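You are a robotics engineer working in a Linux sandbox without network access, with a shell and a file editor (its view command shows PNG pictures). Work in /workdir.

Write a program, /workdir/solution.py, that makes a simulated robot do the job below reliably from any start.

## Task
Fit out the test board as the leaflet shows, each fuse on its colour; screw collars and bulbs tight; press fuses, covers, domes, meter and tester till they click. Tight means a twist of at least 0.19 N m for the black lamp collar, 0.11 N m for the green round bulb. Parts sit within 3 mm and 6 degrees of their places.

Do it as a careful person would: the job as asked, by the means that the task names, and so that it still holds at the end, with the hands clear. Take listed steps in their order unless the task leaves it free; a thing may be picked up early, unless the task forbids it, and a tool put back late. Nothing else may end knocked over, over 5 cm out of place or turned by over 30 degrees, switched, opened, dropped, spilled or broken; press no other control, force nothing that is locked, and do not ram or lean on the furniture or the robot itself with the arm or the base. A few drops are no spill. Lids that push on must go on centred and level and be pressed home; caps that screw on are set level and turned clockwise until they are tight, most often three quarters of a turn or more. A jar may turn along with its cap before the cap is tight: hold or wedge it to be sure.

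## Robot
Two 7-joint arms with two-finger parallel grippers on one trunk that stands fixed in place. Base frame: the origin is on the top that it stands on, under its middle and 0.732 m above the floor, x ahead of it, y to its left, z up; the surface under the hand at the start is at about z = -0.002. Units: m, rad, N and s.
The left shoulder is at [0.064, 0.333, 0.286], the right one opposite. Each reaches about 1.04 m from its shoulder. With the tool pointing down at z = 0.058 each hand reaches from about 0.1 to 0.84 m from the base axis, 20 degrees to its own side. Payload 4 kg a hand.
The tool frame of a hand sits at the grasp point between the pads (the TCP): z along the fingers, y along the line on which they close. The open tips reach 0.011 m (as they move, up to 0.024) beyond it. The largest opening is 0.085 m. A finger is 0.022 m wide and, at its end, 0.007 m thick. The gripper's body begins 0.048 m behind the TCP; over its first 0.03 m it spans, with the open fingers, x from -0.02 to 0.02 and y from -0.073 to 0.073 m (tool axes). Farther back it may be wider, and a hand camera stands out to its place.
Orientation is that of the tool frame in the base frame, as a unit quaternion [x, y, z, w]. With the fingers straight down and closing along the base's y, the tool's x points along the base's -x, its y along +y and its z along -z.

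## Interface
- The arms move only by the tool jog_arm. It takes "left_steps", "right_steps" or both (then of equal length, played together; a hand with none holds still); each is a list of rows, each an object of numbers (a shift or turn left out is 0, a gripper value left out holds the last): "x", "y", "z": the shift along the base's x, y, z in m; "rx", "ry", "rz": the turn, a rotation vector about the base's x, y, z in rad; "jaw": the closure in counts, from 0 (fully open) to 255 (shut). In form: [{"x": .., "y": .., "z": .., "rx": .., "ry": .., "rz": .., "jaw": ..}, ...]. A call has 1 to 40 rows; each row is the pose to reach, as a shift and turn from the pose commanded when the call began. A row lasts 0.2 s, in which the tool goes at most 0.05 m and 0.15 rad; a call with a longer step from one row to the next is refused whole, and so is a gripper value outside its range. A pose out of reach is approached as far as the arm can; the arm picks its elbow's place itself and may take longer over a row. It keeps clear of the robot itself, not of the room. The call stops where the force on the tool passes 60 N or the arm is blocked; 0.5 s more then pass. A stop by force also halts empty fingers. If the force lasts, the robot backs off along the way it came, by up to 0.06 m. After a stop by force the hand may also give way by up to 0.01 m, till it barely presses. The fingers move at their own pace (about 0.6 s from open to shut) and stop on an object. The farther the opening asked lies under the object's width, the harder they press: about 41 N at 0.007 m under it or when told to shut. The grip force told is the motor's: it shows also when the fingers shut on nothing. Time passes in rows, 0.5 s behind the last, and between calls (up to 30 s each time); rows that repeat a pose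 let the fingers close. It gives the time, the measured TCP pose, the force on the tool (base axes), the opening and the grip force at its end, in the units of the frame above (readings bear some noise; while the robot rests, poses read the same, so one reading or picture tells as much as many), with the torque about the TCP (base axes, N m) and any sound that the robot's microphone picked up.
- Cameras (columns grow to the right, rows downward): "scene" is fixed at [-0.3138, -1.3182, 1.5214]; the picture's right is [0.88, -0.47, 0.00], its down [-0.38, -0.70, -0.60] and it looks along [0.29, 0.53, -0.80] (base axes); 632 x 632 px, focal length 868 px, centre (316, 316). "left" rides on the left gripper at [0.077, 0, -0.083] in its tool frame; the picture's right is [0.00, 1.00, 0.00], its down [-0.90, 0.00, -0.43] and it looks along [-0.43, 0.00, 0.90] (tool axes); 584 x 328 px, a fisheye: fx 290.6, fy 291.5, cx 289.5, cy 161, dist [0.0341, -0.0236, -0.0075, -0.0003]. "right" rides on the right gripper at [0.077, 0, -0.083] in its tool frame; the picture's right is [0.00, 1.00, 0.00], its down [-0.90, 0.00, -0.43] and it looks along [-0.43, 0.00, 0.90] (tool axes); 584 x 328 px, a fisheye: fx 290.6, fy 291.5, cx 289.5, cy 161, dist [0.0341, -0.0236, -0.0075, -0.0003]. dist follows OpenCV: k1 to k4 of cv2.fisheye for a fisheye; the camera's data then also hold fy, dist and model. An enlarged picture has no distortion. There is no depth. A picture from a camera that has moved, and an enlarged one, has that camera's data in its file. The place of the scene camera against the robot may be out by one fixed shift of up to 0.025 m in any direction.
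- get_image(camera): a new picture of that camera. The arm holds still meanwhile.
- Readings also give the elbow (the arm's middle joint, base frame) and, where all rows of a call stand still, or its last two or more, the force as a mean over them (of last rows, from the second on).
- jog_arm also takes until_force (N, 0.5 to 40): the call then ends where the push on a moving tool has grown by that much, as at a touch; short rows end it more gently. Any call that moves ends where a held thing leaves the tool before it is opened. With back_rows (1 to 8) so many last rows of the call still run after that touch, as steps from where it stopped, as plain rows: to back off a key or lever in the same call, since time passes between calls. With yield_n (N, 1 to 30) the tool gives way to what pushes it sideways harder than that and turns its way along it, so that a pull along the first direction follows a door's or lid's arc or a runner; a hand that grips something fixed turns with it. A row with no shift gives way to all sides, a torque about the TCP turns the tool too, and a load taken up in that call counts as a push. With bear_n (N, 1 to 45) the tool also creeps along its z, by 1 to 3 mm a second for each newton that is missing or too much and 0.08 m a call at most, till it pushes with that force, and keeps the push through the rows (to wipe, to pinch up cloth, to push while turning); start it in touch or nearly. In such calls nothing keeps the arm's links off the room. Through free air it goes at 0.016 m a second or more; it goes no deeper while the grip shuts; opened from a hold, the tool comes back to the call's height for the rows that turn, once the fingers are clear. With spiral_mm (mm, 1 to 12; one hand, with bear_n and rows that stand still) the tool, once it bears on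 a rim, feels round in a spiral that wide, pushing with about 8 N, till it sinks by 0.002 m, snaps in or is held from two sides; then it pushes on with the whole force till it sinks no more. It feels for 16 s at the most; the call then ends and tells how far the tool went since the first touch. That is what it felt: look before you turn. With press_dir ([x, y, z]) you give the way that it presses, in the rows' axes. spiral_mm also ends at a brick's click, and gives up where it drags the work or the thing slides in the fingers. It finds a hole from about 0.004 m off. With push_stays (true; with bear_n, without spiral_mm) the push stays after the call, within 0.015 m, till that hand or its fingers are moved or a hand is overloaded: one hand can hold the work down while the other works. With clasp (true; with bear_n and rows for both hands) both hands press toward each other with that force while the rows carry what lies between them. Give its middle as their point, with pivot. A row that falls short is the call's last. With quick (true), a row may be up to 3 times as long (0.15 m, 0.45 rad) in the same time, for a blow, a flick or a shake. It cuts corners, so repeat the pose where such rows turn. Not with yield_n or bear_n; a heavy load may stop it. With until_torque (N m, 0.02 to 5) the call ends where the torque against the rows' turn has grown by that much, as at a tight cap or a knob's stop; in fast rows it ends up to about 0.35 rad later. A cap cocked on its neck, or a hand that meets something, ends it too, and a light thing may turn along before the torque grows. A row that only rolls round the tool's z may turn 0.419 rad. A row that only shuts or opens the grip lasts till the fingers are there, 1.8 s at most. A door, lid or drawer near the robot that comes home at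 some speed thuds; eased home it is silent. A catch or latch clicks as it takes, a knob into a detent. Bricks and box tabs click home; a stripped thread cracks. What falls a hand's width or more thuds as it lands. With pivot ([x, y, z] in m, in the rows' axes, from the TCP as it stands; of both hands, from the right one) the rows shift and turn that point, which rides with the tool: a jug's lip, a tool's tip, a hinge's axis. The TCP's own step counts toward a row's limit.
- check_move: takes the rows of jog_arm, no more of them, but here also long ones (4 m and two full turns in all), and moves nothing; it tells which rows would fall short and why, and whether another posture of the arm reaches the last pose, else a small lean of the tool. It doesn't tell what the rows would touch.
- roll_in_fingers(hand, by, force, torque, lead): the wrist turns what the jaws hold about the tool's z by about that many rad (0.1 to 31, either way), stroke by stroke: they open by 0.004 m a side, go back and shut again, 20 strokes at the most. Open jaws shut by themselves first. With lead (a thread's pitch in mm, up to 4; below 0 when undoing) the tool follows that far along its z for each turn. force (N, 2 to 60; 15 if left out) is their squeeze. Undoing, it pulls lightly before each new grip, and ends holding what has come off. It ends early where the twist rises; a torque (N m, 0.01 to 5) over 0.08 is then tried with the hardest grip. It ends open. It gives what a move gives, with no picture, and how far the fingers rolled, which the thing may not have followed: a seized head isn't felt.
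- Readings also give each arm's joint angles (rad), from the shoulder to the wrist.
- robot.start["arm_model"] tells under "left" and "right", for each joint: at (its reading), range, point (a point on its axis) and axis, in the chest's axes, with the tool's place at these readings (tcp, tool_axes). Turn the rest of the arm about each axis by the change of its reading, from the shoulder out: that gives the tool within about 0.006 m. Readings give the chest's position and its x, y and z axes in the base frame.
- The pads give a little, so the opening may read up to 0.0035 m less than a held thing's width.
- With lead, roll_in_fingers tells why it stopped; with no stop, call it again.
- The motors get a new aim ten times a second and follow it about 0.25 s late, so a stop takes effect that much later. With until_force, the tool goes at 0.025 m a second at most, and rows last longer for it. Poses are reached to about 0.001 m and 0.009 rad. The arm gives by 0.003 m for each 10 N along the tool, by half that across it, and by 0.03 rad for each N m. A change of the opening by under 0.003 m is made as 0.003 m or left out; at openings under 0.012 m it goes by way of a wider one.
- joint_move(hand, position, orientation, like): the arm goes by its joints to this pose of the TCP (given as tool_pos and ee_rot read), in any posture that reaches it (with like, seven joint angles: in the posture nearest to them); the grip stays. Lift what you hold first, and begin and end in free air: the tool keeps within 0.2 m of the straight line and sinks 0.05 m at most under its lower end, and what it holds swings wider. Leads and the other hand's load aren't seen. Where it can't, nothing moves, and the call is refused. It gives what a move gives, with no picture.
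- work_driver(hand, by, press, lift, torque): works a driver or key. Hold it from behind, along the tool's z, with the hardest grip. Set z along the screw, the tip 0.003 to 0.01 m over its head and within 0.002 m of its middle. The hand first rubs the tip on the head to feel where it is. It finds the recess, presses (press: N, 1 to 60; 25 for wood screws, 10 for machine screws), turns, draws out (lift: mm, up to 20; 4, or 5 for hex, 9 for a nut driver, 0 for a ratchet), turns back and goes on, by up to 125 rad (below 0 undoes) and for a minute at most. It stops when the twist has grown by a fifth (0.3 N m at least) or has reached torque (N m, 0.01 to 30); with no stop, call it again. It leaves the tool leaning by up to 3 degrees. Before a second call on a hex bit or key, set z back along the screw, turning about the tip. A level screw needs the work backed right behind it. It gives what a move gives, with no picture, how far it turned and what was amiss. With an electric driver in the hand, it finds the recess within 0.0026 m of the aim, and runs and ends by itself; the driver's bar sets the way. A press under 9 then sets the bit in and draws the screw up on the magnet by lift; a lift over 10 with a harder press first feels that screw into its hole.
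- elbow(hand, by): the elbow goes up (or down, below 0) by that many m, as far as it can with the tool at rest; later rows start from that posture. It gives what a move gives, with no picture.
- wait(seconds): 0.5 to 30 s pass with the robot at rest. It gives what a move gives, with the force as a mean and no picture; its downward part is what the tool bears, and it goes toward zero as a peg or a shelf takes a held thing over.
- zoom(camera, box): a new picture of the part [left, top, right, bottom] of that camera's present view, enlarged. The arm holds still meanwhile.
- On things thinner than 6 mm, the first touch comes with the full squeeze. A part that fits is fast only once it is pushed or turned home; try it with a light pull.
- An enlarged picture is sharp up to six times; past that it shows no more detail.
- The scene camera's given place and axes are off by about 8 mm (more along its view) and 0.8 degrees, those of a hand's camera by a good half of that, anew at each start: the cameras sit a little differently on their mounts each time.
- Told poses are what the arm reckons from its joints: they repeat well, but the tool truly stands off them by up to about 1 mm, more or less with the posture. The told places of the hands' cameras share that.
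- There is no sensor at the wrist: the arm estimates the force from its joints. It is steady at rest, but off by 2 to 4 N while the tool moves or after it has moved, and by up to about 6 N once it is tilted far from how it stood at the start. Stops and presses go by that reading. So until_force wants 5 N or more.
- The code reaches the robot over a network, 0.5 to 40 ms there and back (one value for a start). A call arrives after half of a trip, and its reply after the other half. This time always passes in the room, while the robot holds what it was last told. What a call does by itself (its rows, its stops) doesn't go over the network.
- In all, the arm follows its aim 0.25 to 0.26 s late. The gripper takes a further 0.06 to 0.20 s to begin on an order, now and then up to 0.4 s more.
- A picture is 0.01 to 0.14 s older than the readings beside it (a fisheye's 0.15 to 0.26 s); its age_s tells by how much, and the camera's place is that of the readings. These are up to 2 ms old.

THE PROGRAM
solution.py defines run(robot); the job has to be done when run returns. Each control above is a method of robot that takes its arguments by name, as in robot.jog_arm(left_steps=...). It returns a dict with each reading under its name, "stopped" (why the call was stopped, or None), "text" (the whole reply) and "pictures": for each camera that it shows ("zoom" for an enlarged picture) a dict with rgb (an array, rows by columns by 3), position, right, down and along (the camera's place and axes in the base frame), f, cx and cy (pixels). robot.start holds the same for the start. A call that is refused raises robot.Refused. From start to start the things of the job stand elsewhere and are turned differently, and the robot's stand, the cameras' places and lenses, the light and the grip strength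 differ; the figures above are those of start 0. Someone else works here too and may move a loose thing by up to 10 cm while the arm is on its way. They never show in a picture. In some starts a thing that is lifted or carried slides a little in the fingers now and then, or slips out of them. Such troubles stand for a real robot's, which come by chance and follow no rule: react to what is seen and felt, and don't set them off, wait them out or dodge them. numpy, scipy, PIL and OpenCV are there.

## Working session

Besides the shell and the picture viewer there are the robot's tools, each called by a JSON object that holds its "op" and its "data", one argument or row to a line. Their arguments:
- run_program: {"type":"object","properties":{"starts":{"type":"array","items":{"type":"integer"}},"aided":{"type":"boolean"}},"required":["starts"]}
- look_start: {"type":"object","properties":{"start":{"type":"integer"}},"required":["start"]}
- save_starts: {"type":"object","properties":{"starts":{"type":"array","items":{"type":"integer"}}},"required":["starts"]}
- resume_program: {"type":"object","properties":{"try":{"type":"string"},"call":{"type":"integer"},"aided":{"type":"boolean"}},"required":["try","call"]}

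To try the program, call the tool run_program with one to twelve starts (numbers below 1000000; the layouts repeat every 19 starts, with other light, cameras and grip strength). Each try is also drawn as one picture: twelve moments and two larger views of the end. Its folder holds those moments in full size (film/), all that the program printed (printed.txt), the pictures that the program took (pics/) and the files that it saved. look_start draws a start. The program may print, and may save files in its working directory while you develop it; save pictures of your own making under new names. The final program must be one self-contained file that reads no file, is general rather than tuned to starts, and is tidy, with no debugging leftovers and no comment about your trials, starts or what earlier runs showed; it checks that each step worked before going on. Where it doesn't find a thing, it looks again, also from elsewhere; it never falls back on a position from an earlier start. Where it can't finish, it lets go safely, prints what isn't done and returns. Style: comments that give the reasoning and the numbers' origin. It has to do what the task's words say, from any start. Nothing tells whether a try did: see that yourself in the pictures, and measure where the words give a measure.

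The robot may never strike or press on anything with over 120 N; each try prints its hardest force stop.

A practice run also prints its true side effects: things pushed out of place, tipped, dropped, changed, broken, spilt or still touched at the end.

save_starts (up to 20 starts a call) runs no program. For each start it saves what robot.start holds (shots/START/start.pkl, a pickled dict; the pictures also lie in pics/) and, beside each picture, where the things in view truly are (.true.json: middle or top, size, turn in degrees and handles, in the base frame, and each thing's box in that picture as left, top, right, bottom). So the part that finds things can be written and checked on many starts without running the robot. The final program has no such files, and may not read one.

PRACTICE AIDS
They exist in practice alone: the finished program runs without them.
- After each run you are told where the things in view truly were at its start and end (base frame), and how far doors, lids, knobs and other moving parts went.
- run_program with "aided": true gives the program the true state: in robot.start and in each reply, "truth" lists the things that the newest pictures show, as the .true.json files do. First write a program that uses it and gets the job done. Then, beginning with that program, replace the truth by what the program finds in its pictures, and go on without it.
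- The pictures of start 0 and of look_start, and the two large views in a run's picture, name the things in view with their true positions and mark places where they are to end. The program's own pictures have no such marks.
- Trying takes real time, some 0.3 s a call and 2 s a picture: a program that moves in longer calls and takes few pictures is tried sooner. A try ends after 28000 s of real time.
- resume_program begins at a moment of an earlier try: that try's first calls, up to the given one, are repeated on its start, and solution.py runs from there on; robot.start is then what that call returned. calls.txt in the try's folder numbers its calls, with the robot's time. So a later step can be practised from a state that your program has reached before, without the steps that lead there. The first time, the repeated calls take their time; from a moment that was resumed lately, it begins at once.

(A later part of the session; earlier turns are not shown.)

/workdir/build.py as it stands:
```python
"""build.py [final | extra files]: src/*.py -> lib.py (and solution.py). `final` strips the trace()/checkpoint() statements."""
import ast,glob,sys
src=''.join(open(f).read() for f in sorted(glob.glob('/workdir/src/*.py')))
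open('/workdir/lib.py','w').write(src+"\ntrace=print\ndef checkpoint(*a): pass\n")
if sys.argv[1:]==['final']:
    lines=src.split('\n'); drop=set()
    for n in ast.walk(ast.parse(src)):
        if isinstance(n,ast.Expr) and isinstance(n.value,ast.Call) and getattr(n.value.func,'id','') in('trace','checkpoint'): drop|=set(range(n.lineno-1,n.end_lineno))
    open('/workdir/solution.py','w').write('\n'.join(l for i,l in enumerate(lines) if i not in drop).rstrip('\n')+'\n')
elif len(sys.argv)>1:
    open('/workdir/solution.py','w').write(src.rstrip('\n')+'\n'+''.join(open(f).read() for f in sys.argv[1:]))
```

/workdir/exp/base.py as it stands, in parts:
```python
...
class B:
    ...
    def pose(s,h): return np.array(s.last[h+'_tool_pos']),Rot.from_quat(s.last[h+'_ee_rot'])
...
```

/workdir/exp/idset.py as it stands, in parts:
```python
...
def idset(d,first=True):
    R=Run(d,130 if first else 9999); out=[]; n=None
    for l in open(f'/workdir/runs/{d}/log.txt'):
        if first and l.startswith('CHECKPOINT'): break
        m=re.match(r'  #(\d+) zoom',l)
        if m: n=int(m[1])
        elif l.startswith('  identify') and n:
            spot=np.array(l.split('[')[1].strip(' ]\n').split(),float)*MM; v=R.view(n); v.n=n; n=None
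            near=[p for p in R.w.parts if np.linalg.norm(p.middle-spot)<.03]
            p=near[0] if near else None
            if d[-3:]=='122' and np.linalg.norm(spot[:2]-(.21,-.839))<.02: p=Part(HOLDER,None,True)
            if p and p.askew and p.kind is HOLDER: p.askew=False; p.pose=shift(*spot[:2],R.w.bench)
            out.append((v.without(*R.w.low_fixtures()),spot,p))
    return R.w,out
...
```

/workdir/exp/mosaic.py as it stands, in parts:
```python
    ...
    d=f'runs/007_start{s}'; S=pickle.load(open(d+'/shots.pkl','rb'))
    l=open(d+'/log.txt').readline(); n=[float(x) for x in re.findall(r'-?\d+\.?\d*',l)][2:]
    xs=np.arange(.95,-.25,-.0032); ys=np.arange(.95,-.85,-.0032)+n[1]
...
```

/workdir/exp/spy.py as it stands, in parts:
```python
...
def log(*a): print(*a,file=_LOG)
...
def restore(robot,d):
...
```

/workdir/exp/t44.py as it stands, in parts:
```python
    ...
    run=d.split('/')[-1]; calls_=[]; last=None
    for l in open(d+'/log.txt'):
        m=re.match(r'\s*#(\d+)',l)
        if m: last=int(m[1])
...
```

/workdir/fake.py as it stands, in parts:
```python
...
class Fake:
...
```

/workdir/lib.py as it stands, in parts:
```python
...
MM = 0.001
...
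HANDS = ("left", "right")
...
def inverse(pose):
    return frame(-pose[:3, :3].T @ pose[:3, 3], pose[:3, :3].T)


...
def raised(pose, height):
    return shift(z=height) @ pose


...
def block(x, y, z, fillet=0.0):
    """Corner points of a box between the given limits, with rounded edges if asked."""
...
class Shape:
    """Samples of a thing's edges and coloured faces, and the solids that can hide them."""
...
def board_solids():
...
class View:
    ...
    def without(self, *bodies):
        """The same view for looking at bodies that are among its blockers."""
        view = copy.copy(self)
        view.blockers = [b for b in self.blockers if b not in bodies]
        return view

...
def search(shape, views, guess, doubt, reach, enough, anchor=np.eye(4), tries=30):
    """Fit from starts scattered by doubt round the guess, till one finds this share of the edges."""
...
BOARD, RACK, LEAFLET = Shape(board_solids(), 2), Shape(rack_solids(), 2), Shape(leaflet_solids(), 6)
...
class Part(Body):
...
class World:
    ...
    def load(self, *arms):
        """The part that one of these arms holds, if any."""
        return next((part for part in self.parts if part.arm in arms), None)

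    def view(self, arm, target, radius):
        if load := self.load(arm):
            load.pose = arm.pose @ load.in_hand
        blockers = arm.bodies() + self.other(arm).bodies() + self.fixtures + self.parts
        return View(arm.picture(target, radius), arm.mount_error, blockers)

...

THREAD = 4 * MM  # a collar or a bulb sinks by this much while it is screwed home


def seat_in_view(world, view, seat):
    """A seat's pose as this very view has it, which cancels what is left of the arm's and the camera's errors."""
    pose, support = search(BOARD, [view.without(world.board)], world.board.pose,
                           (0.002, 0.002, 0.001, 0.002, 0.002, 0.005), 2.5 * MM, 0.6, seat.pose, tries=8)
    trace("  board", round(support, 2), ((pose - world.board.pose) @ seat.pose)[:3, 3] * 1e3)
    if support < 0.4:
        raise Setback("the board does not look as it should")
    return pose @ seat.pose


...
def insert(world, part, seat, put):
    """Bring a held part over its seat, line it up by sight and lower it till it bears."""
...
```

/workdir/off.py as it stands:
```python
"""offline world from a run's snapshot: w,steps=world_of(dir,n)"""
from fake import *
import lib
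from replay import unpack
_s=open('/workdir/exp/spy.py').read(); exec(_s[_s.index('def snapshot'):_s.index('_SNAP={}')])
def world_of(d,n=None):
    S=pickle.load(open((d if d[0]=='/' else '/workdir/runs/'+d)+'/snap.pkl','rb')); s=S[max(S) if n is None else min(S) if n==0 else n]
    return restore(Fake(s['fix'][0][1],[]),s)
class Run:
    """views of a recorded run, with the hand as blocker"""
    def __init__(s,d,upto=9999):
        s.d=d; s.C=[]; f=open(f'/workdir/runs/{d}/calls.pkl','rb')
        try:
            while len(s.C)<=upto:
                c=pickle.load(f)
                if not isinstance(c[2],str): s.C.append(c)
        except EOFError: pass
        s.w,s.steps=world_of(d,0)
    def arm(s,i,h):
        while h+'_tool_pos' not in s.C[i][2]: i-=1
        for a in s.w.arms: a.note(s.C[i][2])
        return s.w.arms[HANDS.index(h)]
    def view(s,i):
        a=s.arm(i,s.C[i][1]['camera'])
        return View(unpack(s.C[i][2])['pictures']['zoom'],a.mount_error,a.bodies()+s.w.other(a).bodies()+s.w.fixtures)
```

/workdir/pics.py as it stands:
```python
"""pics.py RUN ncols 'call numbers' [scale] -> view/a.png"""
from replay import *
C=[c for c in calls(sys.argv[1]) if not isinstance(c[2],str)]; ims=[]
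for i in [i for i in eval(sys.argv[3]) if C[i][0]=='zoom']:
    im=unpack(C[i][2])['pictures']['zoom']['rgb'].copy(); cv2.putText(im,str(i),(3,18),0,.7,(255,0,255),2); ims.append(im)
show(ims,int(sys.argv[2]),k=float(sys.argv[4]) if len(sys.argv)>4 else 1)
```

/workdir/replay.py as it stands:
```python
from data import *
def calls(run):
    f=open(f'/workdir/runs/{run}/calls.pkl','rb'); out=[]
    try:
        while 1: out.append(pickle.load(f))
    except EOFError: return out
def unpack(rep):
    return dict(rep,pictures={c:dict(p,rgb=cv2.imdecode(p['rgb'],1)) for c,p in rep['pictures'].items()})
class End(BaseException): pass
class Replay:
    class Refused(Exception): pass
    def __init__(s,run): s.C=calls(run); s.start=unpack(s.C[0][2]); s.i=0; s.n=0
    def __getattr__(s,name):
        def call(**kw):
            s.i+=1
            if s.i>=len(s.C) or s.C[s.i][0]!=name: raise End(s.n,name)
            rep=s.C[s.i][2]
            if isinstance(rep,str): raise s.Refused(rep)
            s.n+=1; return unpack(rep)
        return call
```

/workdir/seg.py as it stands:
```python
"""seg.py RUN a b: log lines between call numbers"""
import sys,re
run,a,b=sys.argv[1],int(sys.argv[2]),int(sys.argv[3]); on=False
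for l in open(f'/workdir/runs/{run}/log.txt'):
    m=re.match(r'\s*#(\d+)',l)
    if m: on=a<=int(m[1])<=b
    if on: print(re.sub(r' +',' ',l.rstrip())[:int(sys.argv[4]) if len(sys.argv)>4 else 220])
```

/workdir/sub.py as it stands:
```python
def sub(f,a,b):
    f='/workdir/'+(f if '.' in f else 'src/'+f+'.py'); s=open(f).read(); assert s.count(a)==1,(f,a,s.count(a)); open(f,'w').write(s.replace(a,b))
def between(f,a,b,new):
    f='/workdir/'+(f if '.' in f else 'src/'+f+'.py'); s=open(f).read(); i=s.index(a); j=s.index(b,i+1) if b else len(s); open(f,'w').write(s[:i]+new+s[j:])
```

```bash
cd /workdir && cat > exp/t45.py <<'E'
import sys,glob,time; sys.path.insert(0,'/workdir')
from off import *
from lib import *
import lib
lib.trace=lambda *a:None
def variant(solids,skip=()):
    S=Shape(solids,2); k=~np.isin(S.solid,skip)
    for a in ('solid','edge','tangent','side_a','side_b','sharp','groove'): setattr(S,a,getattr(S,a)[k])
    return S
s=board_solids()
V={'old':BOARD,'none':variant(s,(0,)),'fillet':variant([(block((-109,101),(-190,189.7),(0,16),2),'any')]+s[1:])}
out=[]
for d in sorted(glob.glob('/workdir/runs/'+sys.argv[1])):
    run=d.split('/')[-1]; jobs=[]; cur=None; ck=0
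    for l in open(d+'/log.txt'):
        if l.startswith('CHECKPOINT'): ck=int(l.split()[1])
        if l.startswith('=='):
            m=re.match(r'== (.*) (left|right) lean (\d+) .* to \[\s*(\S+)\s+(\S+)\s*\]',l); cur=m and dict(kind=m[1],x=float(m[4]),y=float(m[5]),lean=int(m[3]),hand=m[2],ck=ck)
        m=re.match(r'\s*#(\d+)',l)
        if m: last=int(m[1])
        if cur and 'in hand' in l: cur['view']=last
        if cur and 'lowered' in l: jobs.append(dict(cur,low=last,off=np.array(re.findall(r'-?\d+\.?\d*',l),float)))
    R=Run(run); S=pickle.load(open(d+'/snap.pkl','rb'))
    for j in jobs:
        w,steps=restore(Fake(S[j['ck']]['fix'][0][1],[]),S[j['ck']]); R.w=w
        seat=[s for st in steps for s in st if s.kind.name==j['kind'] and abs(s.pose[1,3]/MM-j['y'])<1][0]
        low=R.arm(j['low'],j['hand']).pose.copy(); v=R.view(j['view']); arm=w.arms[HANDS.index(j['hand'])]
        held=Part(seat.kind,arm.pose@inverse(low)@raised(w.board.pose@seat.pose,j['off'][2]*MM))
        v.blockers+=[p for p in w.parts if p.fitted]+[held]; v=v.without(w.board); j['run']=run; j['inside']=seat.inside/MM; j['tool']=arm.pose
        for n,sh in V.items():
            P,su=search(sh,[v],w.board.pose,(0.002, 0.002, 0.001, 0.002, 0.002, 0.005),2.5*MM,0.6,seat.pose,tries=8)
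            j[n]=(((P-w.board.pose)@seat.pose)[:3,3]*1e3,su)
        out.append(j)
pickle.dump(out,open('/tmp/t45.pkl','wb'))
E
timeout 570 python3 exp/t45.py '03[23]*'; cat > exp/t46.py <<'E'
import pickle,numpy as np
np.set_printoptions(precision=2,suppress=True)
J=pickle.load(open('/tmp/t45.pkl','rb')); names=[n for n in J[0] if isinstance(J[0][n],tuple)]
for kind in ('fuse','cover','switch','dome','meter','tester','holder','collar','bulb'):
    js=[j for j in J if j['kind'].endswith(kind)]; ok=[j for j in js if j['off'][2]<j['inside']]
    print(kind,len(js),len(ok))
    def tl(j,v):
        y=j['tool'][:3,1]*[1,1,0]; y/=np.linalg.norm(y); x=np.cross(y,[0,0,-1]); return np.array([v@x,v@y,v[2]])
    for n in names:
        a=np.array([tl(j,j[n][0]) for j in js]); r=np.array([tl(j,j['off']+j['old'][0]-j[n][0]) for j in ok])
        print('  ',n.ljust(7),'shift',a.mean(0),a.std(0),'resid',r.mean(0),r.std(0),'support',round(np.mean([j[n][1] for j in js]),2),round(min(j[n][1] for j in js),2))
E
python3 exp/t46.py
```

```text
fuse 73 72
   old     shift [ 0.43 -0.12 -0.01] [0.7  0.64 0.47] resid [ 0.32 -0.04  7.01] [0.5  0.27 1.01] support 0.88 0.71
   none    shift [ 0.4  -0.11 -0.01] [0.68 0.64 0.45] resid [ 0.35 -0.05  7.01] [0.44 0.26 1.01] support 0.91 0.73
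   fillet  shift [ 0.41 -0.11  0.01] [0.68 0.64 0.45] resid [ 0.34 -0.05  7.  ] [0.45 0.26 1.  ] support 0.89 0.72
cover 107 107
   old     shift [ 0.25 -0.14  0.08] [0.78 0.65 0.49] resid [0.08 0.06 0.52] [0.36 0.3  0.72] support 0.87 0.69
   none    shift [ 0.24 -0.11  0.07] [0.78 0.63 0.46] resid [0.09 0.04 0.53] [0.36 0.31 0.72] support 0.91 0.7
   fillet  shift [ 0.25 -0.13  0.11] [0.78 0.64 0.47] resid [0.08 0.05 0.49] [0.35 0.31 0.72] support 0.88 0.69
switch 48 48
   old     shift [ 0.1  -0.28 -0.  ] [0.87 0.79 0.47] resid [-0.03 -0.08  0.36] [0.31 0.34 0.37] support 0.76 0.67
   none    shift [ 0.15 -0.27  0.19] [0.86 0.78 0.43] resid [-0.08 -0.09  0.16] [0.29 0.34 0.35] support 0.77 0.68
   fillet  shift [ 0.11 -0.29  0.11] [0.88 0.77 0.43] resid [-0.04 -0.08  0.24] [0.31 0.34 0.32] support 0.76 0.67
dome 48 48
   old     shift [ 0.17 -0.3  -0.17] [0.66 0.97 0.42] resid [-0.   -0.02  1.78] [0.27 0.22 0.42] support 0.77 0.71
   none    shift [ 0.22 -0.24  0.12] [0.67 0.95 0.38] resid [-0.05 -0.07  1.49] [0.28 0.21 0.42] support 0.78 0.71
   fillet  shift [ 0.2  -0.27  0.03] [0.67 0.96 0.39] resid [-0.03 -0.04  1.58] [0.27 0.21 0.4 ] support 0.77 0.71
meter 44 24
   old     shift [ 1.22 -0.02  0.84] [0.89 0.7  0.45] resid [-0.92  0.01  0.73] [0.55 0.25 0.54] support 0.81 0.73
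   none    shift [ 0.18 -0.08  0.18] [0.54 0.71 0.35] resid [-0.18 -0.03  1.33] [0.29 0.31 0.27] support 0.93 0.88
   fillet  shift [ 0.36 -0.05  0.37] [0.58 0.7  0.34] resid [-0.29 -0.04  1.19] [0.27 0.27 0.3 ] support 0.91 0.83
tester 25 23
   old     shift [ 0.86 -0.21  0.37] [0.6  0.64 0.35] resid [-0.39  0.17  9.08] [0.46 0.33 2.63] support 0.78 0.68
   none    shift [ 0.31 -0.18  0.14] [0.51 0.62 0.3 ] resid [0.16 0.14 9.31] [0.52 0.32 2.64] support 0.86 0.79
   fillet  shift [ 0.42 -0.2   0.19] [0.53 0.62 0.32] resid [0.05 0.15 9.25] [0.48 0.33 2.62] support 0.84 0.76
holder 48 46
   old     shift [ 0.81 -0.17  0.42] [0.85 0.64 0.51] resid [ 0.04 -0.   -0.3 ] [0.35 0.3  0.76] support 0.74 0.62
   none    shift [ 0.55 -0.16  0.2 ] [0.83 0.58 0.4 ] resid [ 0.29 -0.03 -0.11] [0.31 0.35 0.66] support 0.75 0.68
   fillet  shift [ 0.53 -0.17  0.15] [0.84 0.57 0.4 ] resid [ 0.32 -0.02 -0.06] [0.31 0.35 0.66] support 0.74 0.65
collar 53 46
   old     shift [ 0.9  -0.24  0.46] [0.78 0.5  0.43] resid [-0.52  0.11  3.6 ] [0.26 0.4  0.42] support 0.74 0.6
   none    shift [ 0.54 -0.18  0.21] [0.76 0.41 0.33] resid [-0.18  0.04  3.84] [0.23 0.31 0.28] support 0.74 0.6
   fillet  shift [ 0.51 -0.19  0.12] [0.76 0.42 0.35] resid [-0.14  0.06  3.93] [0.23 0.3  0.33] support 0.73 0.6
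bulb 71 46
   old     shift [-0.22 -0.11 -0.18] [0.75 0.89 0.5 ] resid [0.12 0.06 6.56] [0.54 0.6  1.33] support 0.73 0.55
   none    shift [-0.22 -0.11 -0.12] [0.7  0.88 0.39] resid [0.12 0.05 6.52] [0.46 0.6  1.31] support 0.75 0.52
   fillet  shift [-0.24 -0.12 -0.22] [0.74 0.9  0.41] resid [0.16 0.08 6.65] [0.47 0.65 1.26] support 0.74 0.58
```

```bash
cd /workdir && cat src/65_setup.py; cat fake.py | head -40; ls exp
```

```text
# ----------------------------------------------------------------------------
# Finding the board, and truing the cameras on it
# ----------------------------------------------------------------------------

def patches(world, view):
    """Middles of the spots that have a fuse's colour and about the 560 square mm of a patch on the board."""
    for colour in FUSES:
        _, _, stats, middles = cv2.connectedComponentsWithStats(view.tints[colour].astype(np.uint8))
        for area, middle in zip(stats[1:, cv2.CC_STAT_AREA], middles[1:]):
            point = view.on_plane(middle, world.bench + PLINTH_TOP * MM)
            if 200 < area / (view.scale_at(point) * MM) ** 2 < 1100:
                yield point


def board_guesses(world, view):
    """Board poses that would put two of its three patches on spots of colour."""
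    for (p, q), (a, b) in itertools.product(itertools.combinations(patches(world, view), 2),
                                            itertools.permutations(FUSE_Y, 2)):
        along = (p - q) / ((a - b) * MM)
        if abs(np.linalg.norm(along) - 1) < 0.1:
            yield (frame((p + q) / 2) @ turn(z=np.arctan2(-along[0], along[1]))
                   @ shift(ROW * MM, -(a + b) / 2 * MM, -PLINTH_TOP * MM))


def find_board(world):
    for ahead, swivel, aside in itertools.product((0.33, 0.15), (0, 1.5), (0, -0.35, 0.35)):
        target = np.array([ahead, aside, 0])
        with suppress(Setback):
            view = world.view(look_at(world, target, OVERVIEW, swivel), target, 0.45)
            for guess in board_guesses(world, view):
                pose, support = search(BOARD, [view], guess, (0.01, 0.01, 0.01, 0.015, 0.015, 0.03), 6 * MM, 0.6, tries=3)
                if support > 0.55:
                    world.board, world.wall.pose = Body(BOARD, pose), pose @ shift(0.39)
                    return world.fixtures.append(world.board)
    raise Setback("the board is nowhere to be seen")


def calibrate(world, arm):
    """Find how a camera truly sits on its hand, and with that where the board truly is.

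    Seen from several sides the board must come out level and in one place, and the open fingers must come
    out on the tool. Each misfit is divided by how well it can be measured.
    """
    board, sightings, pads = world.board, [], []

    def misfits(x):
        pose = nudged(board.pose, x[6:])
        return np.concatenate(
            [step_between(pose, nudged(told, x[:6]) @ seen) / (4e-4, 4e-4, 8e-4, 3e-3, 3e-3, 1e-3)
             for told, seen in sightings]
            + [step_between(tool, nudged(told, x[:6]) @ seen)[:3] / 2e-4 for tool, told, seen in pads]
            + [pose[2, :2] / 1e-3, x[:3] / 5e-3, x[3:6] / 1e-2])

    arm.fingers(FULLY_OPEN)
    for k, swivel in enumerate(np.array([100, 0, -100, -50, 50, 150]) * DEG):
        distance, lean = (0.5, CAMERA_LEAN) if k % 2 else (0.36, 0.0)
        go_look(world, arm, board.middle, distance, lean, swivel)
        view = world.view(arm, board.middle, 0.68 * distance).without(board)
        pose, support = search(BOARD, [view], board.pose, [0.01] * 3 + [0.02] * 3, 8 * MM, 0.7)
        trace("calibrate", arm.hand, round(support, 2))
        if support > 0.55:
            sightings.append((view.told, inverse(view.pose) @ pose))
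        if len(sightings) >= 3:
            x = least_squares(misfits, np.zeros(12), x_scale=MM).x
            view.pose, view.blockers = nudged(view.told, x[:6]), []
            pose, support = search(PADS, [view], arm.pose, [0.003] * 6, 3 * MM, 0.75, CAMERA)
            pads[:] = [(arm.pose, view.told, inverse(view.pose) @ pose)]
            x = least_squares(misfits, x, x_scale=MM).x
            trace("pads", round(support, 2), x * 1e3, np.abs(misfits(x)).max())
            if support > 0.5 and np.abs(misfits(x)).max() < 8:
                arm.mount_error, pose = nudged(np.eye(4), x[:6]), nudged(board.pose, x[6:])
                board.pose, world.bench = frame(pose[:3, 3]) @ turn(z=heading(pose)), pose[2, 3]
                trace("board", pose[:3, 3] * 1e3, heading(pose) / DEG)
                return
    raise Setback(f"the {arm.hand} camera's pictures of the board do not agree")


def find_fixtures(world):
    """Find the rack beside the board, the leaflet behind it and the wall behind that."""
    board = world.board.pose
    sought = {RACK: shift(0.045, -0.265), LEAFLET: shift(0.235, -0.12), WALL: shift(0.435)}
    target = carry(board, (0.2, -0.3, 0))
    for swivel, enough in ((0, 0.55), (1.2, 0.45), (-1.2, 0.35), (2.4, 0.25)):
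        view = world.view(look_at(world, target, OVERVIEW, swivel), target, 0.42).without(world.wall)
        for shape, place in list(sought.items()):
            # The leaflet also fits fairly well a panel's width off, so the best of three searches counts.
            pose, support = max((search(shape, [view], board @ place @ shift(y=aside), (0.02, 0.02, MM, MM, MM, 0.04),
                                        12 * MM, 0.65, tries=15) for aside in (0, -0.05, 0.05)), key=lambda f: f[1])
            trace("fixture", round(support, 2), step_between(board, pose) * 1e3)
            if support > enough:
                world.fixtures.append(Body(shape, pose))
                view.blockers.append(world.fixtures[-1])
                del sought[shape]
        if not sought:
            world.fixtures.remove(world.wall)
            return world.fixtures.append(Body(OTHER_WORK, board))
    raise Setback("the rack, the leaflet and the wall were not all found, so moving low is not safe")


def read_colours(world):
    """Which fuse belongs in each of the three pairs of clips."""
    spots = [carry(world.board.pose, block(span(-ROW, 12), span(y, 8), [PLINTH_TOP] * 2) * MM) for y in FUSE_Y]
    for swivel in (0, 1.2, -1.2):
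        view = world.view(look_at(world, spots[1][0], OVERVIEW, swivel), spots[1][0], 0.12)
        colours = [colour for spot in spots for colour in FUSES
                   if sample(np.float32(view.tints[colour]), view.project(spot[None])).mean() > 0.5]
        if sorted(colours) == sorted(FUSES):
            return colours
    raise Setback("the colours under the fuse clips could not be read")
"""A crude offline stand-in for the robot (kinematics + flat-shaded pictures), to shake out logic errors."""
from data import *
RGB=dict(wood=(150,115,80),white=(205,205,195),dark=(30,30,30),steel=(130,130,130),blue=(45,80,160),yellow=(190,160,40),red=(170,45,45),brass=(130,110,60),brown=(62,45,40),orange=(200,105,40),green=(45,140,70),any=(90,80,60))
_F={}
def faces(shape):
    if id(shape) not in _F:
        out=[]
        for k,c in enumerate(shape.corners):
            h=ConvexHull(c); d=np.abs(shape.spot@shape.hulls[k][:,:3].T+shape.hulls[k][:,3]); on=(shape.spot@shape.hulls[k][:,:3].T+shape.hulls[k][:,3]).max(1); L=list(shape.colours[np.abs(on)<1e-5])
            out.append((c[h.simplices],h.equations[:,:3],np.array(RGB[max(set(L),key=L.count) if L else 'any'])*(1+.5*(k%3) if 'any' in L else 1)*(.5 if np.ptp(c[:,2])<.0008 and 'white' not in L and 'red' not in L else 1)))
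        _F[id(shape)]=(shape,out)
    return _F[id(shape)][1]
def render(cam,f,c,bodies):
    im=np.empty((1168,1168,3),np.uint8); im[:]=(150,142,112); eye=cam[:3,3]
    for b in bodies:
        F=faces(b.shape)
        for tri,n,col in sorted(F,key=lambda s:carry(b.pose,s[0].reshape(-1,3))[:,2].max() -(.002 if b.shape is not None and len(F)==4 and s is F[-1] and abs(b.shape.high[2]-.03)<.0005 else 0) if b.shape is not LEAFLET else (s is not F[-1] and s is not F[-2])):
            T=carry(b.pose,tri); N=n@b.pose[:3,:3].T; L=(T-eye)@cam[:3,:3]
            P=(f*L[...,:2]/np.maximum(L[...,2:],.005)+c)*2-.5
            ok=(np.sum(N*(eye-T[:,0]),1)>0)&(L[...,2].min(1)>.03)&(P.max(1).min(1)>0)&(P.min(1).max(1)<1168)
            for p,m in zip(P[ok],N[ok]): cv2.fillConvexPoly(im,np.clip(p*16,-1e7,1e7).astype(np.int32),(col*(.72+.28*m[2]+.08*m[0])).tolist(),shift=4)
    return cv2.resize(im,(584,584),interpolation=cv2.INTER_AREA)
class Fake:
    class Refused(Exception): pass
    def __init__(s,B,parts):
        s.B=B; s.parts=parts; s.t=0; s.fix=[Body(BOARD,B)]+[Body(Shape([(block(span(-ROW,28),span(y,20),(23,24.1)),c)]),B) for c,y in zip(FUSES,FUSE_Y)]+[Body(RACK,B@shift(.045,-.263)),Body(Shape([(block((0,5),span(y,100),(0,300)),'dark') for y in range(-750,1000,100)],20),B@shift(.435)),Body(LEAFLET,B@shift(.232,-.104))]
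        s.T={'left':frame((.376,0,.35))@pointing(0),'right':frame((.06,-.675,.357))@pointing(0)}; s.q={h:posture(h,s.T[h])[0] for h in HANDS}; s.w={h:.085 for h in HANDS}; s.held={}
        s.start=s.reply(); s.start['pictures']={h:dict(rgb=np.zeros((328,584,3),np.uint8),f=290.6,cx=289.5,cy=161) for h in HANDS}
    def reply(s,text='',stopped=None):
        r=dict(t=s.t,text=text,stopped=stopped,pictures={})
        for h in HANDS:
            r.update({h+'_tool_pos':s.T[h][:3,3].round(4).tolist(),h+'_ee_rot':Rotation.from_matrix(s.T[h][:3,:3]).as_quat().round(4).tolist(),h+'_joint angles':s.q[h].round(3).tolist(),h+'_ft_force':[0,0,0],h+'_ft_torque':[0,0,0],h+'_grip_width':s.w[h],h+'_grip_force':0})
        return r
    def put(s,h,T,q=None):
        q=posture(h,T,s.q[h])[0] if q is None else q
        if q is None: return
        s.T[h],s.q[h]=T,q
        if h in s.held: s.held[h][0].pose=T@s.held[h][1]
    def joint_move(s,hand,position,orientation,like):
        s.t+=1+2*np.abs(s.q[hand]-like).max(); s.put(hand,frame(position,Rotation.from_quat(orientation).as_matrix()),np.array(like)); return s.reply()
ba.py
ba2.py
base.py
cal4.npy
cal7.pkl
calsurvey.py
catch1.py
catch2.py
col.py
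col2.py
col3.py
dump.py
fake1.py
fix1.py
fix2.py
flip.py
flip2.py
geo_board.py
geo_fing.py
geo_parts.py
goon.py
goon2.py
handgrid.py
he.py
hist.py
idset.py
incam4.pkl
manip1.py
manip_lib.py
mk.py
mosaic.py
mount4.pkl
peek.py
probe1.py
refs.py
refs2.py
rel4.pkl
seen.py
spy.py
stats.py
survey1.py
t1.py
t10.py
t11.py
t12.py
t13.py
t14.py
t15.py
t16.py
t17.py
t18.py
t19.py
t2.py
t20.py
t21.py
t22.py
t23.py
t24.py
t3.py
t30.py
t31.py
t32.py
t33.py
t34.py
t35.py
t36.py
t37.py
t38.py
t39.py
t4.py
t40.py
t41.py
t42.py
t43.py
t44.py
t45.py
t46.py
t5.py
t6.py
t7.py
t8.py
t9.py
twist1.py
twist2.py
why.py
```

```bash
cd /workdir && python3 - <<'E'
from sub import *
sub('85_job','''    pose, support = search(BOARD, [view.without(world.board)], world.board.pose,''','''    pose, support = search(FITTINGS, [view.without(world.board)], world.board.pose,''')
sub('85_job','''while it is screwed home
''','''while it is screwed home
FITTINGS = Shape(board_solids()[1:], 2)  # without the slab, whose rounded edges seem to shift with the view
''')
E
python3 seg.py 033_start174 484 520 150 | grep -v "zoom\|identify" | head -70; python3 pics.py 033_start174 4 "range(484,520)" 0.6
```

```text
 settle 0.87 [ 72.42 -776.06 14.85]
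 #485 1116.2 jog_arm r {'until_force': 8.0, 'rows': 10, 'dz': -35.7} [ 70.5 -796.4 31.1] F [0.3, -0.3, 1.3] Tz 0.05 w 54.7 0.1
 #486 1118.0 jog_arm r {'rows': 2, 'dz': 0.0} [ 70.5 -796.5 31.3] F [0.3, -0.4, 1.5] Tz 0.05 w 44.8 43.0
 #487 1119.6 jog_arm r {'rows': 5, 'dz': 70.0} [ 70.7 -796.9 101.1] F [-1.0, -1.0, -0.6] Tz 0.05 w 44.8 43.0
 #488 1121.2 joint_move r {} [ 69.6 -797. 221.8] F [-1.6, -0.6, 0.1] Tz -0.09 w 44.5 41.3
 #489 1125.8 joint_move r {} [ 527. -804.6 279.2] F [-0.4, -2.3, 1.4] Tz 0.38 w 44.5 40.5
 # joint_move REFUSED it found no way there; nothing moved
 #490 1128.4 joint_move r {} [ 499.2 -746.1 291.6] F [-0.5, -1.2, -0.3] Tz 0.29 w 44.0 40.4
 #491 1131.0 joint_move r {} [ 306.3 -654.8 276.3] F [0.4, -2.0, 0.3] Tz 0.38 w 43.2 37.6
 #492 1133.5 joint_move r {} [ 305.4 -655.5 156. ] F [0.4, -1.8, 0.3] Tz 0.25 w 43.2 37.8
 in hand 0.97 [-1.16 -0.13 2.2 -0.82 6.75 3.04]
 board 0.67 [-0.11 0.61 -0.92]
 #494 1135.0 jog_arm r {'rows': 4, 'dz': -42.1} [ 305.7 -655.7 114. ] F [0.9, -1.1, 0.2] Tz 0.18 w 43.2 37.9
 in hand 0.98 [-1.77 -0.01 3.2 -0.8 24.42 2.95]
 board 0.68 [-0.03 0.56 -0.67]
 #496 1136.4 jog_arm r {'until_force': 8.0, 'rows': 9, 'dz': -33.8} [ 306.3 -656.7 107.2] F [1.0, -2.0, 1.1] Tz 0.25 w 43.2 37.2 stopped in row 4 (rig
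 lowered [ 0.67 -0.4 24.77]
 #497 1137.5 jog_arm r {'rows': 3, 'dz': 6.2} [ 305.8 -656. 113.6] F [0.4, -1.7, -0.2] Tz 0.3 w 43.2 37.6
 in hand 0.97 [-1.84 0.16 2.31 -0.9 30.35 2.9 ]
 board 0.63 [ 0.32 0.39 -1.12]
 #499 1139.0 jog_arm r {'until_force': 8.0, 'rows': 9, 'dz': -33.0} [ 306.1 -656.5 106.9] F [0.0, -1.1, -0.3] Tz 0.38 w 43.2 37.7 stopped in row 4 (ri
 lowered [-0.43 -0.32 24.43]
 #500 1140.1 jog_arm r {'rows': 3, 'dz': 6.6} [ 306.7 -655.8 114. ] F [0.0, -1.1, -0.6] Tz 0.47 w 43.2 37.7
 in hand 0.96 [-1.96 0.19 2.77 -0.92 37.53 2.93]
 board 0.63 [ 0.32 0.42 -0.92]
 #502 1141.5 jog_arm r {'until_force': 8.0, 'rows': 9, 'dz': -33.2} [ 306.8 -656.8 106.7] F [0.4, -1.9, 0.6] Tz 0.43 w 43.2 37.7 stopped in row 4 (rig
 lowered [ 0.75 -0.03 24.39]
 #503 1142.6 jog_arm r {'rows': 3, 'dz': 6.6} [ 306. -656.3 113.1] F [0.1, -0.9, 0.0] Tz 0.39 w 43.2 37.1
 in hand 0.98 [-1.95 0.3 2.53 -0.97 40.5 2.91]
 board 0.62 [ 0.35 0.42 -1.1 ]
 #505 1144.0 jog_arm r {'until_force': 8.0, 'rows': 9, 'dz': -33.0} [ 306.2 -656.4 106.7] F [0.8, -0.4, 1.2] Tz 0.35 w 43.2 37.3 stopped in row 4 (rig
 lowered [-0.54 0.21 24.43]
 #506 1145.2 jog_arm r {'rows': 3, 'dz': 6.6} [ 306.3 -656.4 113. ] F [-0.2, -1.0, 0.2] Tz 0.36 w 43.2 37.3
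 in hand 0.98 [-1.89 0.1 2.93 -0.92 40.35 2.91]
 board 0.63 [ 0.13 0.75 -1.12]
 #508 1146.6 jog_arm r {'until_force': 8.0, 'rows': 9, 'dz': -33.2} [ 306.6 -656.5 106.3] F [1.1, -0.8, 1.2] Tz 0.18 w 43.2 37.2 stopped in row 4 (rig
 lowered [ 0.45 -0.05 24.23]
 #509 1147.7 jog_arm r {'rows': 3, 'dz': 6.8} [ 306.4 -656.5 113.4] F [0.5, -2.2, -1.2] Tz 0.23 w 43.2 37.6
SETBACK the bulb does not go in
CHECKPOINT 509 cpu 296 real 1692
 #510 1148.6 jog_arm r {'rows': 2, 'dz': 0.0} [ 306.4 -656.5 113.3] F [0.4, -2.3, -1.1] Tz 0.25 w 43.2 37.1
 #511 1150.1 jog_arm r {'rows': 5, 'dz': 70.0} [ 305.7 -656.1 182.9] F [0.5, -0.4, 0.3] Tz 0.19 w 43.2 37.2
== bulb right lean 56 cost 0 2.97 to [ 52. -138.]
 #512 1154.6 joint_move r {} [ 343. -792. 198.3] F [-0.1, -1.0, 0.6] Tz 0.38 w 43.2 37.1
 #513 1158.9 joint_move r {} [ 289.4 -747. 153.2] F [0.1, -0.9, 0.6] Tz 0.31 w 43.2 37.2
 in hand 0.94 [-1.43 0.32 2.22 -0.92 52.15 2.88]
 board 0.65 [-0.44 0.99 -0.2 ]
 #515 1160.3 jog_arm r {'rows': 4, 'dz': -38.4} [ 287.9 -745.6 114.8] F [0.2, -1.1, 0.9] Tz 0.3 w 43.2 36.8
 in hand 0.94 [-2.1 0.28 2.01 -0.98 57.81 2.85]
 board 0.67 [-0.34 0.33 -0.05]
 #517 1161.8 jog_arm r {'until_force': 8.0, 'rows': 9, 'dz': -33.3} [ 288.5 -746. 106.7] F [0.1, -1.4, 1.8] Tz 0.37 w 43.2 37.5 stopped in row 4 (righ
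 lowered [ 0.02 -0.03 23.21]
 #518 1162.8 jog_arm r {'rows': 3, 'dz': 7.8} [ 288.9 -745.7 113.9] F [-0.1, -0.7, 0.8] Tz 0.28 w 43.2 37.6
 in hand 0.94 [-2.01 0.21 2.52 -1.07 69.33 2.8 ]
 board 0.69 [-0.44 0.58 -0.1 ]
 #520 1164.3 jog_arm r {'until_force': 8.0, 'rows': 9, 'dz': -33.3} [ 288.7 -746.2 106.1] F [-0.6, -0.9, 1.6] Tz 0.29 w 43.2 37.4 stopped in row 4 (ri
 lowered [-0.12 -0.25 22.89]
```

View /workdir/view/a.png

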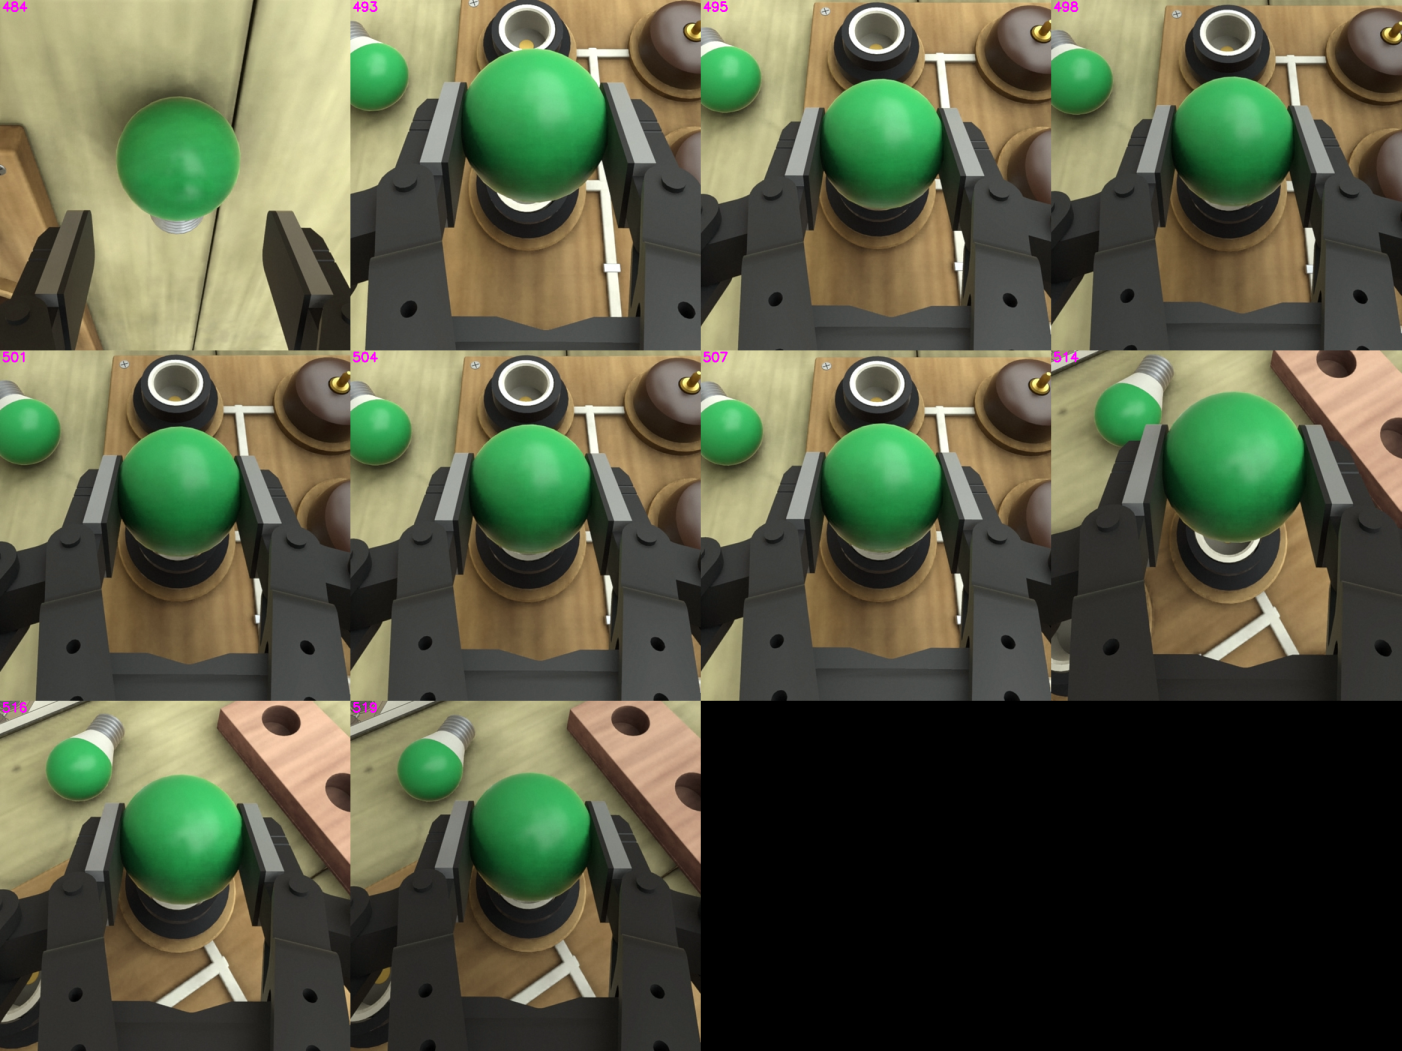

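```bash
cd /workdir && python3 build.py exp/spy.py && python3 -c "import solution" && rm -rf /tmp/src_034 && cp -r src /tmp/src_034; df -h /workdir | tail -1
```

```text
/dev/vda        252G  7.6G   74G  10% /
```

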